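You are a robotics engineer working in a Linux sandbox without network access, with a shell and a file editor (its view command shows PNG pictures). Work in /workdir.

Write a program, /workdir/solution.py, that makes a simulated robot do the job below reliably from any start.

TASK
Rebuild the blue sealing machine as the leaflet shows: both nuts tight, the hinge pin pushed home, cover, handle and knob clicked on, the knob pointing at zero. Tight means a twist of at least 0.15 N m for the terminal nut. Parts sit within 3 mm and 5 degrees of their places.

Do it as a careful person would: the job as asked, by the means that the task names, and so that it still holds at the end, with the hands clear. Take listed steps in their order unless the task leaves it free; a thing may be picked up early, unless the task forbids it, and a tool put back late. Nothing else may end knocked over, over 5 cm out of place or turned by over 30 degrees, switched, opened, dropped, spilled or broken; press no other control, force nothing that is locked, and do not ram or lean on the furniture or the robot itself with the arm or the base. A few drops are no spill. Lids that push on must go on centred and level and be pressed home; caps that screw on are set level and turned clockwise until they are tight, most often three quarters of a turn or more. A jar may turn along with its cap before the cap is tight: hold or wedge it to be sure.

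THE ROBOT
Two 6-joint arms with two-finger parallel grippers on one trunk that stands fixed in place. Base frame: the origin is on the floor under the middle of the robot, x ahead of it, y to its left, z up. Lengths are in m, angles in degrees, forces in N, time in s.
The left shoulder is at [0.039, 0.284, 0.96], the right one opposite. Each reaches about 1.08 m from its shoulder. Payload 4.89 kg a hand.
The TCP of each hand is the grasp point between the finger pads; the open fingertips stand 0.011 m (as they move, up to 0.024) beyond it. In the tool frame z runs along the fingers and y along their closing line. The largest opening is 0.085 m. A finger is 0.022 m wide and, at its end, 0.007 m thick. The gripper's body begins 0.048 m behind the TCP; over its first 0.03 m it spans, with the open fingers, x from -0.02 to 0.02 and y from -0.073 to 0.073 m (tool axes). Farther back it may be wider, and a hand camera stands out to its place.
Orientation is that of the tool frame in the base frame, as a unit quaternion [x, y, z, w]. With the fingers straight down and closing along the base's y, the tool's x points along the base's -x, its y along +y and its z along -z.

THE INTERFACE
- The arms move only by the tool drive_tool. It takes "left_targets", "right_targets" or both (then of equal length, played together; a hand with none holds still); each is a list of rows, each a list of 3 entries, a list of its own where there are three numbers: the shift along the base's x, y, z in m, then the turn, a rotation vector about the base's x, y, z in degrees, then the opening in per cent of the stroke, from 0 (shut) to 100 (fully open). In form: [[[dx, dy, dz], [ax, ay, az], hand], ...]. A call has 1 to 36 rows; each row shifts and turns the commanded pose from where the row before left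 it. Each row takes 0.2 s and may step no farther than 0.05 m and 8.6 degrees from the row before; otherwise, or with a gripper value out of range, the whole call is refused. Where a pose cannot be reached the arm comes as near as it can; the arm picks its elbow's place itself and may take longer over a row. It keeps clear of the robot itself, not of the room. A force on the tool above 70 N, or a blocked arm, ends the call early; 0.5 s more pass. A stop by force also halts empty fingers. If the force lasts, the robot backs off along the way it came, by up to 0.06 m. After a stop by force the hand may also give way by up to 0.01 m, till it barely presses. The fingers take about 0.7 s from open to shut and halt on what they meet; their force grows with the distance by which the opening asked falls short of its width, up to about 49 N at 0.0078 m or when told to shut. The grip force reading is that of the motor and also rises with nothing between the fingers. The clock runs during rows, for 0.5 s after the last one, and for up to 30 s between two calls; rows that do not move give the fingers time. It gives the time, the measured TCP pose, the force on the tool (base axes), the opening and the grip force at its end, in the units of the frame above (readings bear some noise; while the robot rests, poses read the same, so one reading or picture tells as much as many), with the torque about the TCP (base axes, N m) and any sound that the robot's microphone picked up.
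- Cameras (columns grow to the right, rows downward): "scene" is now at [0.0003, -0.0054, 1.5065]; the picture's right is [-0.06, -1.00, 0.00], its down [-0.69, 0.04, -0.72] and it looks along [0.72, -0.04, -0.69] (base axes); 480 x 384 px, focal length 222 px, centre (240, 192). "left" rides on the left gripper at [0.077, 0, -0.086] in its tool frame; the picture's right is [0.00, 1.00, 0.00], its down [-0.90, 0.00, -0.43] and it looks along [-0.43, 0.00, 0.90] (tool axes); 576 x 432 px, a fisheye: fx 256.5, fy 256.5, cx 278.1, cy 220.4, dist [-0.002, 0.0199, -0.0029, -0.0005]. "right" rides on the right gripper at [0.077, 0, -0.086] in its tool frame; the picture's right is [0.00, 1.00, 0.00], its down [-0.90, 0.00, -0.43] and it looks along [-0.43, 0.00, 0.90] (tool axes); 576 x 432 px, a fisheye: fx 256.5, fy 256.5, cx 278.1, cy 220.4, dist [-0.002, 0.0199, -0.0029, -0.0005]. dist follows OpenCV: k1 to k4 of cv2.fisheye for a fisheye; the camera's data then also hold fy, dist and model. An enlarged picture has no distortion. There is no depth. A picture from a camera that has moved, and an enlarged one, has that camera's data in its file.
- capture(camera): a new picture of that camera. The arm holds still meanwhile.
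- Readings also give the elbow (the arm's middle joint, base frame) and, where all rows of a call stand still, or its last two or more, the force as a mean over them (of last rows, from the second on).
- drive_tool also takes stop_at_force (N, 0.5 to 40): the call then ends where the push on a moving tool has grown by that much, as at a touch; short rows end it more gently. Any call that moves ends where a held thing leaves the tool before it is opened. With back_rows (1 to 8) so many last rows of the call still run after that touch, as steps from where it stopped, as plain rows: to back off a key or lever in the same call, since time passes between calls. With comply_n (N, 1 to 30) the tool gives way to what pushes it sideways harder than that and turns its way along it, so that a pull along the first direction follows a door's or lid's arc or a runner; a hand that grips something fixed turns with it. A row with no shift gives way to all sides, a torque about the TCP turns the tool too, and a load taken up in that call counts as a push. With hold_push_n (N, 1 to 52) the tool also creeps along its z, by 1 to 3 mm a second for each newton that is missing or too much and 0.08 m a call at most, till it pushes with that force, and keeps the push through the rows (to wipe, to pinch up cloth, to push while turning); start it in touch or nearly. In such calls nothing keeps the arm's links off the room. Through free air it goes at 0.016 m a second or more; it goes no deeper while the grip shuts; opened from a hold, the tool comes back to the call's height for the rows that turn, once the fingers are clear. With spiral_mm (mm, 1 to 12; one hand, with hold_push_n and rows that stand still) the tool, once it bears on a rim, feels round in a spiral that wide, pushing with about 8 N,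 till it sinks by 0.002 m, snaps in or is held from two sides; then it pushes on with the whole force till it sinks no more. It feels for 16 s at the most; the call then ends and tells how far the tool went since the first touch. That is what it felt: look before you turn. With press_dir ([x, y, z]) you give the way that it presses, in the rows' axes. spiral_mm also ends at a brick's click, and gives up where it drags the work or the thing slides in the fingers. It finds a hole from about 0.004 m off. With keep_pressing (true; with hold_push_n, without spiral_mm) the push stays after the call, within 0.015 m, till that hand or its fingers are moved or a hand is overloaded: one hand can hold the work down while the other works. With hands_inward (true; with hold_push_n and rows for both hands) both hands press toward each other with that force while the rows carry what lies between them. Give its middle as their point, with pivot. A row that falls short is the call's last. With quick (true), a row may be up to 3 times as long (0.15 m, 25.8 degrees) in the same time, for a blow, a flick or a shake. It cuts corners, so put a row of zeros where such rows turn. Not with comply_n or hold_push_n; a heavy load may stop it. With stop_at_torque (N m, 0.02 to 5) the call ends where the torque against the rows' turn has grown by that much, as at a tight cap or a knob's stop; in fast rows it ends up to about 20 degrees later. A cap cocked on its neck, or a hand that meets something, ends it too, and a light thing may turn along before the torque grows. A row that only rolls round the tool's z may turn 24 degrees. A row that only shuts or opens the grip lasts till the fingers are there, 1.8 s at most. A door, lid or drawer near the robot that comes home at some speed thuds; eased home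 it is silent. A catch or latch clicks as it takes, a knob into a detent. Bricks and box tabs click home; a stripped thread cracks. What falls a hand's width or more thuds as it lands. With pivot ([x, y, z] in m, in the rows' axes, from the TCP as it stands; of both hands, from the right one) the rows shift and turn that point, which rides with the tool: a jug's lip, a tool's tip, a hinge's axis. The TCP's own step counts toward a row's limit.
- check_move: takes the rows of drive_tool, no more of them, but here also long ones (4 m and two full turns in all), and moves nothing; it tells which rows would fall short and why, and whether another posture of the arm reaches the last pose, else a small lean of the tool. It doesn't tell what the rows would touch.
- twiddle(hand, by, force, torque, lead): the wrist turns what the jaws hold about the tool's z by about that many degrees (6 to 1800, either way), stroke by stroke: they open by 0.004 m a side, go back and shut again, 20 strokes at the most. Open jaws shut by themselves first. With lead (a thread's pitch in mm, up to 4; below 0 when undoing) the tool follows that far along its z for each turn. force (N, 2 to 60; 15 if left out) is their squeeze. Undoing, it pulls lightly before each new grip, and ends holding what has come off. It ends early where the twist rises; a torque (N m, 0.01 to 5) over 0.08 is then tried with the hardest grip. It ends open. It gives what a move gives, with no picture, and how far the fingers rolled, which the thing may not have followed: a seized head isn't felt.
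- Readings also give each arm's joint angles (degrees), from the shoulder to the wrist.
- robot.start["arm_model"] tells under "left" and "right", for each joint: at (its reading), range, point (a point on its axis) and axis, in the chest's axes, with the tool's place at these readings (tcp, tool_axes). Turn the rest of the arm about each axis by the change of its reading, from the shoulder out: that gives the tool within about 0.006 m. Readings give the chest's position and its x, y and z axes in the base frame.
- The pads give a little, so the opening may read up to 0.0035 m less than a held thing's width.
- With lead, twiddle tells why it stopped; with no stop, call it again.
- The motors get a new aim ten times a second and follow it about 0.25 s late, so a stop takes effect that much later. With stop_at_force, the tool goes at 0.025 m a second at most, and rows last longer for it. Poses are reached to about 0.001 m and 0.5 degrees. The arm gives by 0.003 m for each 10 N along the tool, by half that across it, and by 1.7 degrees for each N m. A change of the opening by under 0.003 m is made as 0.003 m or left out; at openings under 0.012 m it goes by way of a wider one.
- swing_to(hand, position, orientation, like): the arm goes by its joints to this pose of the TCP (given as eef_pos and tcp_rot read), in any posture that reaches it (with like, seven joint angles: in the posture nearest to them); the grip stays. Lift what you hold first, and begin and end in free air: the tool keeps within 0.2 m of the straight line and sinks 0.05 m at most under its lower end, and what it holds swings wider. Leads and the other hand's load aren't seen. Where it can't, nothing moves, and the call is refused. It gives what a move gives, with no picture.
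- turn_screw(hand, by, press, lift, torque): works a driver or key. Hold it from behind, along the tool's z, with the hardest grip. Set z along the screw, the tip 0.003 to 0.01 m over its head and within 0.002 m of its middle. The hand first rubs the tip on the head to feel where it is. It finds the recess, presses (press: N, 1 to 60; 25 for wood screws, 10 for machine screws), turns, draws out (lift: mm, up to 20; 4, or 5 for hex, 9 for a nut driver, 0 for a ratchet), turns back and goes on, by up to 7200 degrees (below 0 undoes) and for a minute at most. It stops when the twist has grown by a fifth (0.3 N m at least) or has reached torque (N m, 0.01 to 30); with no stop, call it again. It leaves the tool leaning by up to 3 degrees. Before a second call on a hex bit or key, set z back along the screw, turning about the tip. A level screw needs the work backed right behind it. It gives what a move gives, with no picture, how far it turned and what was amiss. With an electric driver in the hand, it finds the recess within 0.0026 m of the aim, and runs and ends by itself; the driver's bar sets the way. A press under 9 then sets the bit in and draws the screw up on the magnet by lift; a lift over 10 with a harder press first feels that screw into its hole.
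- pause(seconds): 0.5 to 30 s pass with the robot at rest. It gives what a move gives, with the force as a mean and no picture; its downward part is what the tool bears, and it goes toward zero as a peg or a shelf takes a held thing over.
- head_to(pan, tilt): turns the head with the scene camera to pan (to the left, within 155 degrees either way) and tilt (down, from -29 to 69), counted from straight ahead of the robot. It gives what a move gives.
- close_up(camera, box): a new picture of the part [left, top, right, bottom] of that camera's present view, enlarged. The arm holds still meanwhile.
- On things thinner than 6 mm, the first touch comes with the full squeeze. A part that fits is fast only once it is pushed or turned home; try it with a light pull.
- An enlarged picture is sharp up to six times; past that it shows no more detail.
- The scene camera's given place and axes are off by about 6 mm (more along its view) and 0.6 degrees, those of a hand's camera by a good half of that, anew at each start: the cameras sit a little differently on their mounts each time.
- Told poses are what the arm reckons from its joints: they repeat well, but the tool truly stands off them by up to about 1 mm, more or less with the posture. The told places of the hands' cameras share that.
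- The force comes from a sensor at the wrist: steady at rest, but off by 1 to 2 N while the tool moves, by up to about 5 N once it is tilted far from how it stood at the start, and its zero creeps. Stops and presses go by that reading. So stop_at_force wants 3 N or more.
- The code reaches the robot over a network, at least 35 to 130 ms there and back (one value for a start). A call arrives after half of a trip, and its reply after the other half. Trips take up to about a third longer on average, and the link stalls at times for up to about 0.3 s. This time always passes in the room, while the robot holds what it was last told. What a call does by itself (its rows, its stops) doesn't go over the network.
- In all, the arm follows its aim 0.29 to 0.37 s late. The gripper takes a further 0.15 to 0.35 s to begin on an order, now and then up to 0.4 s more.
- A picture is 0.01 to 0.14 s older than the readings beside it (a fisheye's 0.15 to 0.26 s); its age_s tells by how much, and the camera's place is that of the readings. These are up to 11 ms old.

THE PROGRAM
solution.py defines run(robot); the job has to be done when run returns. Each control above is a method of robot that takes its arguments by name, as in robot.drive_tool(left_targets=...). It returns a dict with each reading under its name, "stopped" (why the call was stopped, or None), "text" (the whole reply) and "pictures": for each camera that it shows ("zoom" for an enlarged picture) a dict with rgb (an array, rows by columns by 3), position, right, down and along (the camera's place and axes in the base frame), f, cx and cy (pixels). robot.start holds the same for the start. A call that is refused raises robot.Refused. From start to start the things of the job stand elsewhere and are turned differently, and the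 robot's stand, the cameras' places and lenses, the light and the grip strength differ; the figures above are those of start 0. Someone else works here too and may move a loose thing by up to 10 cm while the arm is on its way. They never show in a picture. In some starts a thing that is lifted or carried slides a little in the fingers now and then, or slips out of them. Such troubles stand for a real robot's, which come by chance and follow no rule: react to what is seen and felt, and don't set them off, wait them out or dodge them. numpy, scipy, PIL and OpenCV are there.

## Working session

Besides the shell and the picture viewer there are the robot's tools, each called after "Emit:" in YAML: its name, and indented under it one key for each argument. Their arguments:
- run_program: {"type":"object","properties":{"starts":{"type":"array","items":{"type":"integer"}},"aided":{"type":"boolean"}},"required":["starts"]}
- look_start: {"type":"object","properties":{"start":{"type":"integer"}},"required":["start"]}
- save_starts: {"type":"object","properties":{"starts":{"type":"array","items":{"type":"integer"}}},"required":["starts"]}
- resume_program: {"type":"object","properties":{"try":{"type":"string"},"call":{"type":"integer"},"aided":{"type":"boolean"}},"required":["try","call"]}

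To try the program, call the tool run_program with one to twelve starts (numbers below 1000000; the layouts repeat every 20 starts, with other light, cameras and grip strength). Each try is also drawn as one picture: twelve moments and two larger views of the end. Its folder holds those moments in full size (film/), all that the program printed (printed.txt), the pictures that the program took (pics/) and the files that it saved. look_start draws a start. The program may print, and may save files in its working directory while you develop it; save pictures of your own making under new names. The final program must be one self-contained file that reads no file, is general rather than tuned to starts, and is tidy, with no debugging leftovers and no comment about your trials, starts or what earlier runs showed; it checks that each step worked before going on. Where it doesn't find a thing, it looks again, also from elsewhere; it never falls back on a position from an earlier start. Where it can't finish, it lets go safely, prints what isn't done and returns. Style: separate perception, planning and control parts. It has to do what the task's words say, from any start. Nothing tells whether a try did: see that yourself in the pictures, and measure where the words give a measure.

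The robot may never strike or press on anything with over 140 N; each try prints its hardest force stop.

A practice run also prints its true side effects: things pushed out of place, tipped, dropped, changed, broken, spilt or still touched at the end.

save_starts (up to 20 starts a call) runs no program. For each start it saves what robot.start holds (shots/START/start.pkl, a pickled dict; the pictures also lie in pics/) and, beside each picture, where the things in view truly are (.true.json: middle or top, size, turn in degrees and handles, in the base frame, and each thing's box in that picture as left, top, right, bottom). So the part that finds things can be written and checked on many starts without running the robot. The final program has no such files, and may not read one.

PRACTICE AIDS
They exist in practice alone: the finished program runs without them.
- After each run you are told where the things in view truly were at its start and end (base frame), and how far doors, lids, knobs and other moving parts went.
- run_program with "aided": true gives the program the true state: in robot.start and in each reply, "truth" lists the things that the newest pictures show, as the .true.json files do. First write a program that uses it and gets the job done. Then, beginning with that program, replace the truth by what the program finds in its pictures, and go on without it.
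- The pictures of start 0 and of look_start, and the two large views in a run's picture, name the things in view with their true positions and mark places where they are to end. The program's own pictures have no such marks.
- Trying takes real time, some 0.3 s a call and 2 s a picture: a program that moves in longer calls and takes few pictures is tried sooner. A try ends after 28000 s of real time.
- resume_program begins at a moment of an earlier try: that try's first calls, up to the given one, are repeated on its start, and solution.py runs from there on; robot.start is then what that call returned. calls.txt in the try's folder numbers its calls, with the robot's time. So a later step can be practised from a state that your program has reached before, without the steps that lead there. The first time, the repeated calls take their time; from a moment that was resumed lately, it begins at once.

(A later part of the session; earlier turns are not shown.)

```bash
cd /workdir && cat src/g_plan.py
```

```text
# ======================================================================
# Planning: what the arms reach, how a part is held, and the ways between
# ======================================================================

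PARKED = {"left": shift(0.34, 0.38, 1.10) @ FINGERS_DOWN, "right": shift(0.34, -0.38, 1.10) @ FINGERS_DOWN}
LEANS = (0, -10, 10, -20, 20, -30, 30, -40, 40)
SPARE_GAP = 16 * MM
LIFT = 40 * MM
HOVER = 10 * MM
NARROWEST_RELEASE = 21 * MM
TALLEST_STAND = 125 * MM
CROWDED = 15 * MM
HANDS_APART, STAND_OFF = 62 * MM, 100 * MM
NOTHING = np.inf, None

# Ever bolder ways to get at a part: the share of the usual clearance, the hand's tilts, and the fingers' spare gap.
BOLDNESS = ((1.0, (0,), SPARE_GAP), (0.7, (0, -7, 7), SPARE_GAP), (0.25, (0, -7, 7, -13, 13), SPARE_GAP),
            (0.1, (0, -7, 7), SPARE_GAP / 2))


def other(hand):
    return HANDS[1 - HANDS.index(hand)]


class Kinematics:
    """Closed-form postures of one arm, with the elbow up and the wrist as at the start."""

    def __init__(self, start, hand):
        model = start["arm_model"][hand]
        points, axes = np.array(model["point"]) + start["chest position"], np.array(model["axis"])
        to_tcp = np.array(model["tcp"]) + start["chest position"] - points[5]
        self.base, self.side = points[0], -axes[0][2]
        self.upper, self.fore = (np.linalg.norm(np.cross(points[b] - points[a], axes[1])) for a, b in ((1, 3), (3, 4)))
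        self.offset = (points[5] - self.base) @ axes[1]
        self.neck, self.hand = abs(to_tcp @ axes[5]), abs(to_tcp @ axes[6])
        self.limits = np.delete(np.array(model["range"]), 2, axis=0)

    def solve(self, tools):
        """The joint angles for tool poses (nan beyond reach), and points along the wrist and the forearm."""
        along = tools[:, :3, 2]
        wrist = tools[:, :3, 3] - self.hand * along - self.base
        radius = np.maximum(np.hypot(wrist[:, 0], wrist[:, 1]), 0.2)
        pan = np.arctan2(wrist[:, 1], wrist[:, 0]) - np.arcsin(self.offset / radius)
        ahead = np.c_[np.cos(pan), np.sin(pan), 0 * pan]
        across = np.cross(Z, ahead)
        neck = unit(np.cross(along, across))
        end = wrist - self.neck * neck
        out, up = (end * ahead).sum(1), end[:, 2]
        cosine = (out ** 2 + up ** 2 - self.upper ** 2 - self.fore ** 2) / (2 * self.upper * self.fore)
        elbow = np.arccos(np.where(np.abs(cosine) < 1, cosine, np.nan))
        lift = np.arctan2(out, up) - np.arctan2(self.fore * np.sin(elbow), self.upper + self.fore * cosine)
        pitch = lift + elbow + np.pi / 2 - np.arctan2((neck * ahead).sum(1), neck[:, 2])
        swing = np.arccos(-self.side * (along * across).sum(1))
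        roll = self.side * np.arctan2(-(tools[:, :3, 1] * neck).sum(1), -(tools[:, :3, 0] * neck).sum(1))
        middle = self.upper * (np.sin(lift)[:, None] * ahead + np.cos(lift)[:, None] * Z)
        bend = end - self.offset * across
        links = np.stack([wrist, end, bend, 0.75 * bend + 0.25 * middle, (bend + middle) / 2], 1) + self.base
        return np.degrees(np.c_[-self.side * pan, lift, elbow, pitch, swing, roll]), np.nan_to_num(links)

    def strain(self, angles):
        """How poor postures are: stretched or near a joint's end. It is infinite for those not to be taken."""
        room = np.minimum(angles - self.limits[:, 0], self.limits[:, 1] - angles).min(1)
        elbow = angles[:, 2]
        cost = (np.maximum(50 - elbow, 0) / 16) ** 2 + (np.maximum(25 - room, 0) / 15) ** 2
        return np.where((room > 5) & (elbow > 15) & (elbow < 150) & (np.abs(angles[:, 4] - 90) < 62), cost, np.inf)


def clearance(centres, radii, solids):
    """For each set of spheres, the least gap to the solids, counted up to 5 cm."""
    gaps = np.full(centres.shape[:2], 0.05)
    for solid in solids:
        near = np.linalg.norm(centres - solid.at[:3, 3], axis=-1) < np.linalg.norm(solid.half) + radii + 0.05
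        if near.any():
            to_solid = solid.distance(centres[near]) - np.broadcast_to(radii, near.shape)[near]
            gaps[near] = np.minimum(gaps[near], to_solid)
    return gaps.min(1)


def spheres_at(tools, spheres):
    return spheres[:, :3] @ tools[:, :3, :3].transpose(0, 2, 1) + tools[:, None, :3, 3]


def frame_points(solids):
    """Spheres of no size all through the box round the solids."""
    return np.pad(lattice(solids, 15 * MM), ((0, 0), (0, 1)))


@dataclass
class Hold:
    """A hand on a part, with poses in the part's frame.

    anchor stands upright between the pads. tool is the tool's pose once the part lies against
    both pads, and pick its pose while they close, which may be tilted to gain reach.
    """
    hand: str
    width: float
    anchor: np.ndarray
    tool: np.ndarray
    pick: np.ndarray
    cost: float
    spare: float = SPARE_GAP

    @staticmethod
    def fingers(width, lean):
        """The tool's pose over an anchor, which lies between the middles of the pads' round corners."""
        return FINGERS_DOWN @ turn(Y, lean) @ shift(z=5.3 * MM - fingertip(width))

    @classmethod
    def of(cls, hand, grip, yaw, place, lean, tilt, spare):
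        dip = np.abs(np.sin(np.radians((lean, tilt)))) * (5.7, grip.width / 2 + 10)
        anchor, fingers = spot(*place, grip.floor + 5.3 + dip.sum()) @ turn(Z, yaw), cls.fingers(grip.width * MM, lean)
        cost = grip.cost + (lean / 20) ** 2 + abs(tilt) / 3 + np.linalg.norm(np.subtract(place, grip.spots[0])) / 30
        return cls(hand, grip.width * MM, anchor, anchor @ fingers, anchor @ turn(X, tilt) @ fingers, cost, spare)

    @classmethod
    def across(cls, part, up, ahead, spare):
        """The holds on a fallen part that lean from the side that is up toward the side ahead.

        The fingertips stay clear of the ground with either side up.
        """
        across, holds = np.cross(up, ahead), []
        height, length, width = np.abs([up, ahead, across]) @ part.extent
        outward = np.maximum(11.7 * MM - np.array([height, length]) / 2, 0) @ [up, ahead]
        middle = corners_of(part.solids).mean(0) + outward
        for hand, side, change in itertools.product(HANDS, SIDES, (0, 7, 15) if width < WIDEST_GRIP * MM else ()):
            anchor = pose(middle, np.c_[side * ahead, side * across, up])
            tool = anchor @ cls.fingers(width, 45 * side + change)
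            holds.append(cls(hand, width, anchor, tool, tool, 0.0, spare))
        return holds

    @classmethod
    def cornered(cls, hand, anchor, lean):
        """The shut fingers, slanted so that one corner of their tips stands on the anchor."""
        tool = anchor @ FINGERS_DOWN @ turn(X, 6) @ turn(Y, lean)
        corner = min(grid((-11, 11), (-6.6, 6.6), [fingertip(0) / MM]), key=lambda corner: tool[2, :3] @ corner)
        tool = tool @ spot(*-corner)
        return cls(hand, 0.0, anchor, tool, tool, (lean / 20) ** 2, 2.5 * SPARE_GAP)

    def placed(self, at):
        return replace(self, anchor=at @ self.anchor, tool=at @ self.tool, pick=at @ self.pick)

    @property
    def open_gap(self):
        return min(self.width + self.spare, FULL_GAP)

    @property
    def release_gap(self):
        return float(np.clip(self.width + SPARE_GAP / 2, NARROWEST_RELEASE, FULL_GAP))


@dataclass
class Transfer:
    """A part taken with a hold, and brought to a stage or, with none, to its seat.

    It counts as turned by first where it lies, and by alike where it is left. A rough hold takes it
    at whatever width the fingers find. A relay is the pose at which it goes over to the other hand,
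    and that hand's hold.
    """
    hold: Hold
    first: np.ndarray
    alike: np.ndarray
    stage: np.ndarray = None
    rough: bool = False
    relay: tuple = None


class Planner:
    """Chooses holds and ways that the arms can take without meeting anything."""

    def __init__(self, start, world):
        self.world = world
        self.arms = {hand: Kinematics(start, hand) for hand in HANDS}

    def surroundings(self, hand):
        """The solids that no task brings the hand near to."""
        idle = box((-120, 120), (-120, 120), (-330, 20), "black").placed(PARKED[other(hand)])
        return [idle] + ([] if self.world.leaflet is None else placed(LEAFLET + WALL, self.world.leaflet))

    def costs(self, hand, tools, gap, but=None, care=1.0, picking=False):
        """How poor each tool pose is; infinite where it is beyond reach or the hand would meet something."""
        world, arm = self.world, self.arms[hand]
        angles, links = arm.solve(tools)
        costs = arm.strain(angles)
        good = np.flatnonzero(np.isfinite(costs))
        spheres = hand_spheres(gap)
        centres, radii, afar = spheres_at(tools[good], spheres), spheres[:, 3], self.surroundings(hand)
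        room = np.min([clearance(centres, radii, world.lying(but)) / (4 * MM),
                       clearance(centres, radii, afar) / (12 * MM),
                       clearance(links[good], 0.06, afar) / (20 * MM)], axis=0)
        free = ((room > care) & (clearance(centres, radii, world.machine(but) + world.felt) > 0)
                & ((centres[..., 2] - radii).min(1) > world.table) & (links[good, :, 2].min(1) > world.table + 0.075))
        if picking:
            off_ground = np.maximum(centres[..., 2:].min(1, keepdims=True) + 8 * MM - centres[..., 2:], 0) * Z
            room = np.minimum(room, clearance(centres + off_ground, radii, world.machine(but)) / (8 * MM))
        costs[good] = np.where(free, costs[good] + 5 * np.maximum(1 - room, 0) + self.risk(centres, radii), np.inf)
        return costs

    def landings(self, part, hold, poses, care=1.0):
        """How poor it is to come down with a hold on a part, for each of its poses."""
        tools = np.reshape(poses, (-1, 4, 4)) @ hold.tool
        costs = [self.costs(hold.hand, moved(tools, rise * Z), hold.open_gap, part.name, care, picking=True)
                 for rise in (0, LIFT / 2, LIFT)]
        return hold.cost + np.max(costs, axis=0)

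    def risk(self, centres, radii):
        """The cost of coming near what is not modelled: clutter, and whatever stands in line with the leaflet."""
        face = self.world.leaflet @ LEAFLET[0].at
        behind = np.maximum(((centres - face[:3, 3]) @ face[:3, 1] + radii).max(1), 0)
        low = centres[..., 2] - radii < self.world.table + 55 * MM
        near = np.zeros(low.shape, bool)
        if len(self.world.clutter):
            near[low] = cKDTree(self.world.clutter[:, :2]).query(centres[low][:, :2])[0] < (low * radii)[low] + 6 * MM
        return behind / (60 * MM) + 2.0 * near.any(1)

    @staticmethod
    def holds(grips, hand, tilts=(0,), spare=SPARE_GAP):
        return [Hold.of(hand, grip, yaw, place, lean, tilt, spare) for grip in grips for yaw in grip.yaws
                for place in grip.spots for lean in LEANS if abs(lean) <= grip.lean for tilt in tilts]

    def handholds(self, part, attitude, lean=0, tilts=(0,), spare=SPARE_GAP):
        """Both hands' holds from above on a part that lies in any attitude, the best first."""
        grips, ground = list(part.handholds(attitude, lean)), inverse(part.lie(attitude))
        return sorted((hold.placed(ground) for hand in HANDS for hold in self.holds(grips, hand, tilts, spare)),
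                      key=lambda hold: hold.cost)

    def rate(self, part, holds, stations, care, picking=False):
        """For each hold of one hand: its least cost for the part to pass these poses, and the turn that gives it."""
        costs = np.zeros((len(holds), len(part.alike)))
        for width in {hold.width for hold in holds}:
            rows = [row for row, hold in enumerate(holds) if hold.width == width]
            tools = np.array([alike @ (holds[row].pick if picking else holds[row].tool)
                              for row in rows for alike in part.alike])
            worst = np.zeros(len(tools))
            for at, spare in stations:
                live = np.isfinite(worst)
                gap = min(width + spare, FULL_GAP)
                here = self.costs(holds[0].hand, at @ tools[live], gap, part.name, care, picking)
                worst[live] = np.maximum(worst[live], here)
            costs[rows] = worst.reshape(len(rows), -1)
        costs += [0 if alike[2, 2] > 0.999 else 0.05 * apart(pose(), alike)[1] for alike in part.alike]
        return costs.min(1), costs.argmin(1)

    def on_table(self, part, holds, at, care, picking=True):
        stations = [(moved(at, rise * Z), holds[0].spare) for rise in (0, LIFT / 2, LIFT)]
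        return self.rate(part, holds, stations, care, picking)

    def at_seat(self, part, holds, care):
        stations = [(self.poised(part, 0), SPARE_GAP / 2), (moved(self.world.seat(part), LIFT * Z), SPARE_GAP)]
        stations += [(self.poised(part, back), 0) for back in (part.depth * MM / 2, part.depth * MM + HOVER)]
        return self.rate(part, holds, stations, care)

    def way(self, part):
        return self.world.seat(part)[:3, :3] @ part.way

    def poised(self, part, back):
        """The part's pose on its way in, so far before the way's end."""
        return moved(self.world.seat(part) @ part.poise, -back * self.way(part))

    def transfer(self, part, shunned=(), aside=False):
        """The best move for a loose part, toward its seat or only aside; or None. Shunned holds come last."""
        def stigma(hold):
            return 3 * sum(hold.hand == bad.hand and np.allclose(hold.anchor, bad.anchor) for bad in shunned)

        source = self.world.loose[part.name]
        source = moved(source, max(self.world.table - corners_of(placed(part.solids, source))[:, 2].min(), 0) * Z)
        onward = (self.rightings, self.relays) if part.wrongness(source) else (self.fittings, self.returns)
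        for kinds, boldness in itertools.product(([] if aside else onward, [self.shiftings]), BOLDNESS):
            options = [option for kind in kinds for option in kind(part, source, stigma, *boldness)]
            cost, plan = min(options, key=lambda option: option[0], default=NOTHING)
            if np.isfinite(cost):
                return plan
        return None

    def fittings(self, part, source, stigma, care, tilts, spare):
        """Moves of an upright part to its seat or, if those are poor, to a stage; each with its cost."""
        options, ratings = [], {}
        for hand in HANDS:
            holds = self.holds(part.grips, hand, tilts, spare)
            own = np.array([hold.cost + stigma(hold) for hold in holds])
            (taking, first), (fitting, last) = self.on_table(part, holds, source, care), self.at_seat(part, holds, care)
            ratings[hand] = holds, own + taking, first, own + fitting
            best = np.argmin(own + taking + fitting)
            plan = Transfer(holds[best], part.alike[first[best]], part.alike[last[best]])
            options.append((own[best] + taking[best] + fitting[best], plan))
        in_reach = any(np.isfinite(rating[1]).any() for rating in ratings.values())
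        if in_reach and min(cost for cost, _ in options) > (99 if part.rest else 9):
< truncated lines 287-322 >
...tude, stages):
        """How poor the next turning of a part is from each stage. The second best hold counts, to leave a choice."""
        if not part.wrongness(attitude):
            return 0.0
        costs = [self.landings(part, hold, stages, 2.0)
                 for _, holds in self.turnings(part, attitude, SPARE_GAP) for hold in holds]
        return 12 * part.wrongness(attitude) + (np.sort(costs, axis=0)[1] if costs else np.inf)

    def relays(self, part, source, stigma, care, _, spare):
        """Moves that give a long part a quarter roll, by passing it to the other hand; each with its cost."""
        before = part.attitude(source)
        for after in (UPRIGHT, *ON_SIDE) if part.size > 0.7 * HANDS_APART and abs(before[2, 0]) < 0.5 else ():
            stages = part.wrongness(after) == part.wrongness(before) - 1 and self.stages(part, after)
            if not stages:
                continue
            up = unit(before[2, :3] + after[2, :3])
            meetings = np.array([pose(place + height * Z) @ turn(Z, yaw) @ pose(rotation=[X, np.cross(up, X), up])
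                                 for place in self.free_places(part) for height in (0.13, 0.19) for yaw in ALL_ROUND])
            givers = [(hold, stigma(hold) + self.landings(part, hold, source, care) + self.joinings(hold, meetings))
                      for hold in self.handholds(part, before, spare=spare)]
            for taker in self.handholds(part, after):
                leaving, joining = self.landings(part, taker, stages), self.joinings(taker, meetings)
                for giver, giving in givers:
                    if giver.hand != taker.hand and abs(giver.anchor[0, 3] - taker.anchor[0, 3]) > HANDS_APART:
                        relay = meetings[np.argmin(giving + joining)], taker
                        yield (np.min(giving + joining) + leaving.min(),
                               Transfer(giver, pose(), pose(), stages[leaving.argmin()], relay=relay))

    def joinings(self, hold, poses):
        """How poor it is for a hand to come to a part in the air from its own side, for each of the part's poses."""
        tools = poses @ hold.tool
        costs = np.max([self.costs(hold.hand, tools @ shift(z=-back), hold.open_gap, care=2.0)
                        for back in (0, STAND_OFF)], axis=0)
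        return np.where(tools[:, 1, 2] * np.sign(PARKED[hold.hand][1, 3]) < -0.55, costs, np.inf)

    def shiftings(self, part, source, stigma, care, tilts, spare):
        """Moves of a part to a free place, by any hold and with the same side up; each with its cost."""
        attitude = part.attitude(source)
        as_it_lies = turn(Z, -heading(source @ inverse(attitude))) @ pose(rotation=source[:3, :3])
        stages = self.stages(part, as_it_lies)
        onward = stages and np.minimum(self.prospects(part, attitude, stages), 40)
        takings = ((self.landings(part, hold, source, care)[0], hold)
                   for hold in stages and self.handholds(part, as_it_lies, 40, tilts, spare))
        for taking, hold in itertools.islice((option for option in takings if np.isfinite(option[0])), 30):
            leaving = self.landings(part, hold, stages) + onward
            yield (stigma(hold) + taking + leaving.min(),
                   Transfer(hold, pose(), pose(), stages[leaving.argmin()], rough=True))

    def returns(self, part, source, stigma, care, _, spare):
        """Moves of the fallen strip back to its rest, each with its cost."""
        if part.solids is STRIP and part.name in self.world.rests and not self.world.on_rest(part):
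            stage = self.world.rests[part.name] @ spot(0, 0, part.raised)
            for hold in (hold for hand in HANDS for hold in self.holds([BY_A_LUG], hand, spare=spare)):
                taking, *leaving = self.landings(part, hold, [source] + [stage @ alike for alike in part.alike], care)
                yield (20 + stigma(hold) + taking + min(leaving),
                       Transfer(hold, pose(), part.alike[np.argmin(leaving)], stage))

    def drag(self, part):
        """A hand, its pose on top of a part that lies by the machine's wall, and the shift that frees it; or None."""
        world, at, others = self.world, self.world.loose[part.name], self.others(part)
        points = apply(at, points_in(part.solids))
        low, high = points[:, 2].min(), points[:, 2].max()
        if low > world.table + 8 * MM or self.room(part, at[None], world.machine())[0] > 1.5 * CROWDED:
            return None
        tops = points[points[:, 2] > high - 2.5 * MM, :2]
        top = shift(*tops[np.linalg.norm(tops - tops.mean(0), axis=1).argmin()], high) @ turn(Z, heading(world.body))
        ways = [(top @ turn(Z, yaw))[:3, 0] * length * MM for yaw in ALL_ROUND for length in (25, 35, 45)]
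        way = max(ways, key=lambda way: self.room(part, np.array([moved(at, way / 5), moved(at, way)]), others).sum())
        tips = Grip(0, 0, ALL_ROUND[::6], tuple(ahead * unit(way) @ top[:3, :2] for ahead in (0, 3, 6)), lean=20)
        options = [(self.landings(part, hold, [top, moved(top, way)], 0.25).sum(), hold)
                   for hand in HANDS for hold in self.holds([tips], hand, spare=0)]
        hold = min([NOTHING] + options, key=lambda option: option[0])[1]
        return hold and (hold.hand, top @ hold.tool, way)

    def stages(self, part, attitude, period=360):
        """Poses in which a part can be left on the table in an attitude."""
        poses = np.array([pose(place) @ turn(Z, yaw) @ part.lie(attitude)
                          for place in self.free_places(part) for yaw in range(0, period, 30)])
        return list(poses[self.room(part, poses, self.others(part)) > CROWDED][:period // 8])

    @staticmethod
    def room(part, poses, solids):
        """The gap between a part and the solids, for each of its poses."""
        return clearance(spheres_at(poses, frame_points(part.solids)), 0.0, solids)

    def crowd(self, part):
        """The parts on the bare table that lie close to a loose part."""
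        world = self.world
        return [PARTS[name] for name, at in world.loose.items() if name != part.name and not world.on_rest(PARTS[name])
                and self.room(part, world.loose[part.name][None], placed(PARTS[name].solids, at))[0] < CROWDED]

    def others(self, part):
        return self.world.standing() + self.world.lying(but=part.name)

    def free_places(self, part):
        """Bare places that are on the table for certain, as they lie between things that were found on it."""
        world = self.world
        points = cells_round(world.body[:3, 3], 0.45, 15 * MM).reshape(-1, 3)
        points = points[[world.inland(point) > 0 for point in points]]
        room = clearance(points[:, None] + 8 * MM * Z, 0.0, self.others(part))
        if len(world.clutter):
            room = np.minimum(room, cKDTree(world.clutter[:, :2]).query(points[:, :2])[0])
        stretch = np.max([np.linalg.norm(points - arm.base, axis=1) for arm in self.arms.values()], axis=0)
        places = []
        for point in points[np.argsort(stretch - 8 * room)]:
            if len(places) < 10 and all(np.linalg.norm(point - place) > 50 * MM for place in places):
                places.append(point)
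        return places

    def stroke(self, part):
        """The hold for turning a round part on its seat, and the widest clockwise turn that it can make; or None."""
        seat, step, options = self.world.seat(part), ALL_ROUND[1], []
        for hold in (hold for hand in HANDS for hold in self.holds([replace(part.grips[0], yaws=(0,))], hand)):
            tools = np.array([seat @ turn(Z, -yaw) @ hold.tool for yaw in ALL_ROUND])
            costs = np.maximum(self.costs(hold.hand, tools, hold.release_gap, part.name),
                               self.costs(hold.hand, moved(tools, LIFT * Z), hold.open_gap, part.name))
            rolls = self.arms[hold.hand].solve(tools)[0][:, 5]
            for first, count in itertools.product(range(len(tools)), range(3, 9)):
                run = (first + np.arange(count + 1)) % len(tools)
                if np.abs(np.diff(rolls[run])).max() < 90:
                    options.append((hold.cost + costs[run].max() + 16 / count, first, count, hold))
        cost, first, count, hold = min(options, key=lambda option: option[0], default=(np.inf, 0, 0, None))
        return (hold.placed(turn(Z, -first * step)), count * step) if cost < np.inf else None

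    def hold_on_seat(self, part, grips):
        """The best hold of given kinds on a part that is in the machine, or None."""
        return self.best_on_seat(part, [hold for hand in HANDS for hold in self.holds(grips, hand)])

    def poke(self, part, point):
        """The best hold that sets a corner of the shut fingertips on a point (mm) of a part in the machine, or None."""
        return self.best_on_seat(part, [Hold.cornered(hand, spot(*point) @ turn(Z, yaw), lean)
                                        for hand in HANDS for yaw in ALL_ROUND[::3] for lean in LEANS if lean])

    def best_on_seat(self, part, holds):
        options = [(self.landings(part, hold, self.world.seat(part))[0], hold) for hold in holds]
        return min([NOTHING] + options, key=lambda option: option[0])[1]

    def overlook(self, point, heights, asides=(0,), open_to=()):
        """A hand, or None, and the poses side by side from which its camera looks down on a point.

        If it can be, no tall thing stands between the camera and the points open_to.
        """
        choices = grid(heights, range(0, 360, 30), (0, -15, 15, 30))
        tools = np.array([pose(point + height * Z) @ turn(Z, yaw) @ FINGERS_DOWN @ turn(Y, lean) @ shift(x=-0.05)
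                          for height, yaw, lean in choices])
        costs = np.max([[self.costs(hand, tools @ shift(y=aside), FULL_GAP, care=2.0) for hand in HANDS]
                        for aside in asides], axis=0) + (choices[:, 2] / 20) ** 2
        for aside, seen in itertools.product(asides, open_to):
            eyes = (tools @ shift(y=aside) @ HAND_CAMERA)[:, :3, 3]
            costs += 2 * np.isfinite(cast(self.world.standing(), seen, unit(eyes - seen))[0])
        hand, best = np.unravel_index(costs.argmin(), costs.shape)
        return (HANDS[hand], *(tools[best] @ shift(y=aside) for aside in asides)) if costs.min() < np.inf else (None,)

    def raised(self, hand, at, height):
        """A pose lifted to a height, and drawn toward the shoulder as far as the arm needs."""
        arm, top = self.arms[hand], moved(at, max(height - at[2, 3], 0) * Z)
        inward = unit((arm.base - at[:3, 3]) * (X + Y))
        tools = np.array([moved(top, back * inward) for back in np.arange(0, 0.12, 0.01)])
        return tools[np.argmax(arm.solve(tools)[0][:, 2] > 14)]

    def lift_off(self, hand, start, gap, load, but):
        """Poses that take a load off the table, slanting away from the table's edges as far as there is room."""
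        world, arm = self.world, self.arms[hand]
        back = world.leaflet[:3, 1]
        inward = back * np.clip((world.body - start)[:3, 3] @ back / 3, -LIFT, LIFT)
        spheres = np.concatenate([hand_spheres(gap), frame_points(load)])
        solids = self.surroundings(hand) + world.machine(but) + world.lying(but)
        for share in () if but in world.rests else (1, 0.7, 0.4):
            tools = np.array([moved(start, rise * LIFT * Z + share * drift * inward)
                              for rise, drift in ((0, 0), (0.25, 0), (0.5, 0.5), (0.75, 0.8), (1, 1))])
            gaps = clearance(spheres_at(tools, spheres), spheres[:, 3], solids)
            if gaps[2:].min() > 8 * MM and np.isfinite(arm.strain(arm.solve(tools)[0])).all():
                return list(tools[1:])
        return straight(start, self.raised(hand, start, start[2, 3] + LIFT))

    def route(self, hand, start, goal, gap, load=(), but=None):
        """Poses from start to goal: up, across and down again, as low as there is room. load is what the tool holds."""
        world, arm, bare = self.world, self.arms[hand], hand_spheres(gap)
        spheres = np.concatenate([bare] + ([frame_points(load)] if load else []))
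        solids = self.surroundings(hand) + ([] if world.body is None else world.machine(but) + world.lying(but))
        floor = 0.0 if world.body is None else world.table
        for margin, height, inward, extra in itertools.product(
                (15 * MM, 5 * MM), np.arange(0.05, 0.4, 0.025), (0, 0.1, 0.2), (0, -360, 360)):
            first, last = (self.raised(hand, at, floor + height) for at in (start, goal))
            across = swung(first, last, inward, extra)
            if across is None:
                continue
            tools = np.array([start] + straight(start, first) + across + straight(last, goal))
            angles, links = arm.solve(tools)
            room = np.minimum(angles - arm.limits[:, 0], arm.limits[:, 1] - angles)[1:]
            if not (room.min() > 1 and angles[1:, 2].min() > 6 and np.abs(np.diff(angles[1:], axis=0)).max() < 40):
                continue
            centres = spheres_at(np.array([first] + across), spheres)
            if (min(clearance(centres, spheres[:, 3], solids).min(), clearance(links, 0.06, solids).min()) < margin
                    or (centres[..., 2] - spheres[:, 3]).min() < floor + 2 * margin):
                continue
            gaps = clearance(spheres_at(tools, bare), bare[:, 3], solids)
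            if gaps.min() > min(gaps[0], gaps[-1], 5 * MM) - MM:
                return straight(start, first, 30 * MM) + [first] + across[2::3] + [last] + straight(last, goal, 30 * MM)
        return None


def straight(start, goal, stride=12 * MM):
    """The poses along a straight move, without its start."""
    distance, angle = apart(start, goal)
    count = int(max(distance / stride, angle / 8)) + 1
    return [between(start, goal, (k + 1) / count) for k in range(count)]


def swung(start, goal, inward, extra):
    """Fine poses from start to goal, bowed toward the robot by inward, with extra degrees of turn; None if too long."""
    tilts, yaws = [], []
    for at in (start, goal):
        axis = np.cross(-Z, at[:3, 2])
        tilts.append(unit(axis) * np.arctan2(np.linalg.norm(axis), -at[2, 2]))
        yaws.append(heading(nudge(np.r_[0, 0, 0, -tilts[-1]]) @ at @ FINGERS_DOWN))
    spin, line = wrap(yaws[1] - yaws[0]) + extra, goal[:3, 3] - start[:3, 3]
    if abs(spin) > 360:
        return None
    bow = -inward * unit((start[:3, 3] + line / 2) * (X + Y))
    turning = abs(spin) + np.degrees(np.linalg.norm(tilts[1] - tilts[0]))
    count = 3 * (int(max((np.linalg.norm(line) + 4 * inward) / (40 * MM), turning / 8)) + 1)
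    return [nudge(np.r_[start[:3, 3] + share * line + 4 * share * (1 - share) * bow,
                        tilts[0] + share * (tilts[1] - tilts[0])])
            @ turn(Z, yaws[0] + share * spin) @ FINGERS_DOWN for share in np.arange(1, count + 1) / count]
```

```bash
cd /workdir && sed -n 285,324p src/g_plan.py; sed -n 1,400p src/i_task.py
```

```text
        in_reach = any(np.isfinite(rating[1]).any() for rating in ratings.values())
        if in_reach and min(cost for cost, _ in options) > (99 if part.rest else 9):
            options += self.stagings(part, ratings, care)
        return options

    def stagings(self, part, ratings, care):
        """Moves of a part to stages, each with the cost of both legs."""
        for stage in self.stages(part, UPRIGHT, part.period(UPRIGHT)):
            there = {hand: self.on_table(part, ratings[hand][0], stage, care, picking=False) for hand in HANDS}
            onward = min((there[hand][0] + ratings[hand][3]).min() for hand in HANDS)
            for hand, (holds, taking, first, _) in ratings.items():
                best = np.argmin(taking + there[hand][0])
                plan = Transfer(holds[best], part.alike[first[best]], part.alike[there[hand][1][best]], stage)
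                yield 4 + taking[best] + there[hand][0][best] + onward, plan

    @staticmethod
    def turnings(part, before, spare):
        """Yield the attitudes nearer to upright that a quarter turn can give a part, each with its holds."""
        for after in (UPRIGHT, *ON_END):
            nearer = part.wrongness(after) == part.wrongness(before) - 1
            side_to_end = abs(before[2, 1]) > 0.5 and after is not UPRIGHT
            if (nearer or side_to_end) and part.extent @ np.abs(after[2, :3]) < TALLEST_STAND:
                yield after, Hold.across(part, before[2, :3], after[2, :3], spare)

    def rightings(self, part, source, stigma, care, _, spare):
        """Moves that bring a fallen part nearer to upright, each with its cost."""
        before = part.attitude(source)
        turns = np.array([turn(Z, yaw) for yaw in ALL_ROUND] if part.period(before) == 1 else ONE_WAY)
        for after, holds in self.turnings(part, before, spare):
            stages = self.stages(part, after)
            onward = stages and self.prospects(part, after, stages)
            for hold in holds if stages else ():
                taking = self.landings(part, hold, source @ turns, care)
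                leaving = self.landings(part, hold, stages) + onward
                yield (stigma(hold) + taking.min() + leaving.min(),
                       Transfer(hold, turns[taking.argmin()], pose(), stages[leaving.argmin()]))

    def prospects(self, part, attitude, stages):
        """How poor the next turning of a part is from each stage. The second best hold counts, to leave a choice."""
        if not part.wrongness(attitude):
# ======================================================================
# The job: finding things
# ======================================================================

TABLE_HEIGHTS = (0.73, 0.80, 0.66)
LIKELY, CERTAIN = 1.0, 1.27


class Scout:
    """Finds the machine, the leaflet and the loose parts."""

    def __init__(self, arms, gauge):
        self.arms, self.gauge = arms, gauge
        self.rig, self.planner, self.eyes, self.world = arms.rig, arms.planner, gauge.eyes, gauge.world

    def survey(self):
        self.arms.park(*HANDS)
        for hand in HANDS:
            self.calibrate(hand)
        self.find_machine()
        self.review()

    def review(self, but=None):
        """Find from the head where the loose parts lie, and what else does."""
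        chart = self.chart(*self.from_head())
        for part in sorted(PARTS.values(), key=lambda part: -part.size):
            if part is not but and part.name not in self.world.fitted:
                self.world.find(part, chart)
        self.world.clutter = chart.clutter(self.world.lying())

    def calibrate(self, hand):
        for gaps, yaw in (((FULL_GAP, 55 * MM), 0), ((70 * MM, 40 * MM), 60), ((FULL_GAP, 62 * MM), -60)):
            self.arms.move(hand, PARKED[hand] @ turn(Z, yaw))
            shots = []
            for gap in gaps:
                self.rig.set_gap(hand, gap)
                self.rig.rest()
                shots.append(self.eyes.finger_sight(hand))
            if self.eyes.calibrate(hand, shots):
                return
        raise Setback(f"the {hand} camera does not make out its fingers")

    def find_machine(self):
        """Find the body with the head, then look at it with a hand, and set the head's camera right by that."""
        world, (pan, tilt) = self.world, self.rig.reading["head pan, tilt"]
        for height, aside in itertools.product(TABLE_HEIGHTS, (0, 25, -25)):
            if aside or self.rig.reading["head pan, tilt"] != [pan, tilt]:
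                self.rig.call("head_to", pan=pan + aside, tilt=tilt)
            wide = self.eyes.wide("scene")
            ahead = wide.eye + wide.camera[:3, 2] * (height - wide.eye[2]) / wide.camera[2, 2]
            guess = Chart([wide], ahead, 0.5, 7 * MM).seek(BODY, 360, least=0.6)
            if guess is None:
                continue
            close = self.eyes.close("scene", apply(guess, grid((-0.19, 0.19), (-0.2, 0.2), [0.03])))
            fit = fit_body([close], guess)
            if fit.support > 0.65:
                break
        else:
            raise Setback("the machine's body is not in sight")
        world.body = level(fit.at)
        world.leaflet = find_leaflet([wide, close], world.body)
        seen = world.body
        self.inspect_body()
        self.eyes.correct("scene", close, seen, level(world.body))
        world.leaflet = level(world.body) @ inverse(seen) @ world.leaflet
        world.trodden += list(apply(world.body, corners_of(BODY[:1])))

    def look_over(self, point, heights):
        """Bring a hand's camera over a point. Tells which hand that is, or None if neither gets there."""
        hand, *poses = self.planner.overlook(point, heights)
        for tool in poses:
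            self.arms.travel(hand, tool, FULL_GAP)
        return hand

    def inspect_body(self):
        world = self.world
        for heights in ((0.15, 0.18), (0.21, 0.25)):
            hand = self.look_over(apply(world.body, DECK * MM * Z), heights)
            fit = hand and fit_body(self.gauge.views(hand), level(world.body), world.assembly(), yaws=(0,))
            if fit and fit.support > 0.6:
                world.body = fit.at
                return
        raise Setback("the hands' cameras do not make out the machine's body")

    def refind_machine(self):
        """Find the body anew, as it may have been moved."""
        world = self.world
        self.arms.park(*HANDS)
        close = self.eyes.close("scene", apply(world.body, grid((-0.27, 0.27), (-0.2, 0.2), [0.03])))
        solids = world.assembly()
        guess = Chart([close], world.body[:3, 3], 0.3, 5 * MM).seek(solids, 360, least=0.6)
        if guess is not None:
            world.body = level(fit_body([close], guess, solids).at)
        self.inspect_body()

    def chart(self, views, centre, radius):
        return Chart([view.behind(view.blinds + self.world.standing()) for view in views],
                     np.r_[centre[:2], self.world.table], radius)

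    def from_head(self):
        """Pictures from the head of the table round the machine, with the middle and the radius of what they cover."""
        self.arms.park(*HANDS)
        centre = self.world.body[:3, 3]
        return self.eyes.tiles(centre, 0.55), centre, 0.6

    def seek_moved(self, part, views, near):
        """Find a part that was pushed aside, in the pictures at hand or from the head. Tells whether that worked."""
        if not (views and self.world.find(part, self.chart(views, near, 0.17))):
            self.review()
        return part.name in self.world.loose

    def seek_fallen(self, part, last, patience):
        """Find a part that may lie anyhow and anywhere, by looking closely at every hint of it and where it last was.

        A doubtful find counts only when so many further outlooks show nothing better. Tells whether there was a find.
        """
        world, tried, best = self.world, [], (0.0, None)
        beneath = level(last @ inverse(part.lie(part.attitude(last))))
        beneath[2, 3] = world.table
        for count, (views, centre, radius) in enumerate(self.outlooks(part, last[:3, 3])):
            for place in world.guesses(part, views, centre, radius) + [beneath]:
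                if best[0] < CERTAIN and not any(np.less(apart(place, old), (8 * MM, 5)).all() for old in tried):
                    tried.append(place)
                    best = max(best, self.examine(part, place, views[0].eye), key=lambda find: find[0])
            if best[0] > (CERTAIN if count < patience else LIKELY):
                break
        if best[0] > LIKELY:
            world.loose[part.name] = best[1]
        return best[0] > LIKELY

    def outlooks(self, part, near):
        """Yield pictures to search: from a hand near where a part was lost, from the head, and from all round."""
        world = self.world
        if part.rest:
            world.find_rest(part, self.chart(*self.from_head()))
        ring = [apply(world.body @ turn(Z, yaw), 0.25 * X) for yaw in range(0, 360, 40)]
        for point in [near] + sorted(ring + [world.body[:3, 3]], key=lambda point: np.linalg.norm(point - near)):
            hand = self.look_over(np.r_[point[:2], world.table], (0.16, 0.2, 0.25))
            if hand:
                yield self.gauge.views(hand), point, 0.13 + part.size
            if point is near:
                yield self.from_head()

    def examine(self, part, place, eye):
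        """Look at a place closely from two sides. Tells the merit and the pose of the part's fit there."""
        point = place[:3, 3] + CHART_HEIGHT * Z
        around = apply(place, grid((-8, 8), (-6, 6), [6]) * MM)
        hand, *poses = self.planner.overlook(point, (0.10, 0.14, 0.19), (-0.055, 0.055), around)
        views = []
        for tool in poses:
            self.arms.travel(hand, tool, FULL_GAP)
            self.rig.rest()
            views.append(self.gauge.close(hand, point, 45 * MM + 0.6 * part.size))
        return self.gauge.tumbled(views, part, place, eye) if hand else (0.0, None)


# ======================================================================
# The job: putting the parts in
# ======================================================================

ROUNDS, VAIN_SEARCHES = 16, 2
TROUBLES = Setback, ValueError
SNUG, TIGHT = 0.06, 0.19
PRESSES = (0, 0, 42), (0, -3, 48), (0, 3, 48), (4, 0, 55), (-4, 0, 55)
OFFSETS = [(0, 0), (0, 0)] + [(radius, angle) for radius in (0.7, 1.4) for angle in (0, 180, 90, 270)]


class Fitter:
    """Puts one part into the machine, and makes it fast."""

    PLAY = (2, 2, 5)

    def __init__(self, scout, part):
        self.scout, self.part = scout, part
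        self.arms, self.gauge, self.rig = scout.arms, scout.gauge, scout.rig
        self.planner, self.world = scout.planner, scout.world
        self.plan = self.hold = self.held = self.origin = None
        self.shunned, self.hemmed, self.astray = [], False, False
        self.fallen, self.last_pose, self.searches = False, self.world.body, []

    def install(self):
        self.rig.forget_snaps()
        for _ in range(ROUNDS):
            try:
                self.recover()
                if self.astray:
                    self.astray = False
                    self.scout.refind_machine()
                if self.part.name not in self.world.fitted:
                    self.move_on()
                if self.part.name in self.world.fitted:
                    return self.secure()
            except TROUBLES as trouble:
                print(f"{self.part.name}: {trouble}")
                self.shunned += [self.hold] if self.hold else []
            if self.searches.count(False) == VAIN_SEARCHES:
                break
        self.recover()
        raise Setback(f"the {self.part.name} could not be fitted")

    def move_on(self, aside=False):
        """Take the part, and bring it to its seat, to a stage on the way there, or only aside."""
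        if self.part.name not in self.world.loose:
            self.seek()
        if self.hemmed:
            self.make_room()
        self.hemmed = True
        self.approach(aside)
        self.take()
        if self.plan.relay:
            self.hand_over(*self.plan.relay)
        if self.plan.stage is None:
            self.insert()
        else:
            self.put_down(self.plan.stage @ self.plan.alike)

    def make_room(self):
        """See where the other parts lie by now, lay aside those that crowd this one, and draw it off the machine."""
        self.scout.review(but=self.part)
        for part in self.planner.crowd(self.part):
            mover = Fitter(self.scout, part)
            try:
                mover.move_on(aside=True)
            except TROUBLES as trouble:
                print(f"{part.name}: it cannot be laid aside, because {trouble}")
                mover.recover()
        drag = self.planner.drag(self.part)
        if drag:
            hand, tool, way = drag
            self.lose(moved(self.world.loose[self.part.name], way), fallen=True)
            self.arms.drag(hand, tool, way)
            self.seek()

    def recover(self):
        """Come clear with empty hands, and lay down a part that is still held."""
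        if self.carries():
            try:
                self.put_down(self.berth())
            except TROUBLES as trouble:
                print(f"{self.part.name}: it cannot be laid back, because {trouble}")
        if self.carries():
            self.arms.lower(self.hold.hand)
        if self.hold:
            hold, self.hold = self.hold, None
            if self.held is not None:
                self.lose(self.rig.tool(hold.hand) @ self.held, fallen=True)
            self.held = None
            self.rig.set_gap(hold.hand, max(hold.open_gap, hold.release_gap))
            self.arms.lift(hold.hand)

    def carries(self):
        return self.held is not None and self.rig.holds(self.hold)

    def berth(self):
        """Where to lay the held part when it cannot go on."""
        return self.origin

    def lose(self, at, fallen):
        """Note that the part's place is no longer known, and where it last was."""
        self.world.loose.pop(self.part.name, None)
        self.world.fitted.pop(self.part.name, None)
        self.last_pose, self.fallen = at, self.fallen or fallen

    # ---- taking

    def source(self):
        return self.world.loose[self.part.name] @ self.plan.first

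    def seek(self, views=()):
        part, world = self.part, self.world
        if self.fallen or not self.scout.seek_moved(part, views, self.last_pose[:3, 3]):
            self.fallen = True
            self.searches.append(self.scout.seek_fallen(part, self.last_pose, 1 + 2 * len(self.searches)))
            if not self.searches[-1]:
                raise Setback("it is nowhere in sight")
        if any(self.sits(inverse(world.seat(part)) @ world.loose[part.name] @ alike) for alike in part.alike):
            world.note_fitted(part)
            raise Setback("it turns out to lie in its place")

    def approach(self, aside):
        """Bring a hand over the loose part, until what it sees agrees with where it is about to grip."""
        part, world, misses = self.part, self.world, 0
        for _ in range(6):
            self.plan = self.planner.transfer(part, self.shunned, aside)
            if self.plan is None:
                world.felt = []
                self.lose(world.loose[part.name], fallen=True)
                raise Setback("no hand can take it where it lies")
            hold = self.plan.hold
            self.arms.travel(hold.hand, moved(self.source() @ hold.pick, LIFT * Z), hold.open_gap)
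            if part.wrongness(self.source()):
                self.hold = hold
                return
            for looks in range(4):
                before, views = world.loose[part.name], self.gauge.views(hold.hand)
                if not self.gauge.loose(views, part):
                    misses += 1
                    self.lose(before, fallen=misses > 2)
                    self.seek(views)
                    break
                distance, angle = apart(before, world.loose[part.name])
                if distance > 10 * MM or angle > 10:
                    break
                if looks and distance < 1.5 * MM and angle < 4:
                    self.hold = hold
                    return
                self.rig.line(hold.hand, moved(self.source() @ hold.pick, 0.65 * LIFT * Z))
        self.shunned.append(hold)
        self.lose(world.loose[part.name], fallen=True)
        raise Setback("it is not made out from close by")

    def take(self):
        hold, self.origin = self.hold, self.source()
        self.lose(self.origin, fallen=False)
        self.come_down(self.origin @ hold.pick)
        self.grip()
        self.held, self.hemmed, self.world.felt = inverse(hold.tool), False, []
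        self.arms.take_up(hold.hand, placed(self.part.solids, self.held), self.part.name)

    def come_down(self, tool):
        """Lower the fingers round the part. What they meet on the way counts as an obstacle from then on."""
        hand = self.hold.hand
        height = self.part.extent @ np.abs(self.part.attitude(self.origin)[2, :3])
        flat = self.plan.stage is not None and height < 5 * MM
        try:
            (self.arms.skim if flat else self.arms.reach_down)(hand, tool)
        except Setback:
            self.world.felt += placed(fingertip_spots(self.rig.gap(hand)), self.rig.tool(hand))
            raise

    def grip(self):
        if self.plan.rough:
            self.rig.set_gap(self.hold.hand, 0)
            self.hold.width = max(self.rig.gap(self.hold.hand), 6 * MM)
        self.arms.shut_on(self.hold)

    def hand_over(self, meeting, taker):
        giver = self.hold
        self.carry(meeting)
        self.measure_held(self.gauge.views(giver.hand))
        self.arms.join(taker, self.held_pose() @ taker.tool)
        self.hold, self.held, self.origin = taker, inverse(taker.tool), self.plan.stage
        self.arms.back_off(giver)

    def carry(self, at):
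        """Take the held part to a pose."""
        load = placed(self.part.solids, self.held)
        self.arms.travel(self.hold.hand, at @ inverse(self.held), load=load, but=self.part.name)
        if not self.rig.holds(self.hold):
            raise Setback("it has left the fingers")

    def put_down(self, at):
        hand = self.hold.hand
        self.carry(moved(at, LIFT * Z))
        self.measure_held(self.gauge.views(hand))
        self.arms.set_down(hand, at @ inverse(self.held))
        self.world.loose[self.part.name] = at
        if self.fallen and (self.part.round or abs(at[2, 0]) < 0.5):
            self.lose(at, fallen=True)
        self.release()
        self.hold = None

    def release(self):
        self.held = None
        self.arms.let_go(self.hold)

    # ---- inserting

    def measure_held(self, views):
        tool = self.rig.tool(self.hold.hand)
        at = self.gauge.held(views, self.part, self.hold, tool @ self.held)
        if at is not None:
            self.held = inverse(tool) @ at
        return at is not None

    def measure_machine(self, views, load=()):
        if not (views and self.gauge.machine(views, load)):
            self.astray = True
            raise Setback("the machine is not made out under the hand")

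    def held_pose(self):
        return self.rig.tool(self.hold.hand) @ self.held

    def goal(self, back, aside=(0, 0, 0)):
        """The tool's pose for the held part to be so far before its way's end."""
        return moved(self.planner.poised(self.part, back), aside) @ self.plan.alike @ inverse(self.held)

    def remaining(self):
        """How far the held part still has to go along its way."""
        end, probes = self.planner.poised(self.part, 0) @ self.plan.alike, np.array(self.part.probes) * MM
        return (apply(end, probes) - apply(self.held_pose(), probes)).mean(0) @ self.planner.way(self.part)

    def sight(self):
        """Measure the held part and what takes it in the same pictures."""
        part, world = self.part, self.world
        views = self.gauge.views(self.hold.hand, apply(self.held_pose(), np.array(part.probes) * MM))
        if not self.rig.holds(self.hold):
            raise Setback("it has left the fingers")
        if not self.measure_held(views):
            raise Setback("it is not made out between the fingers")
```

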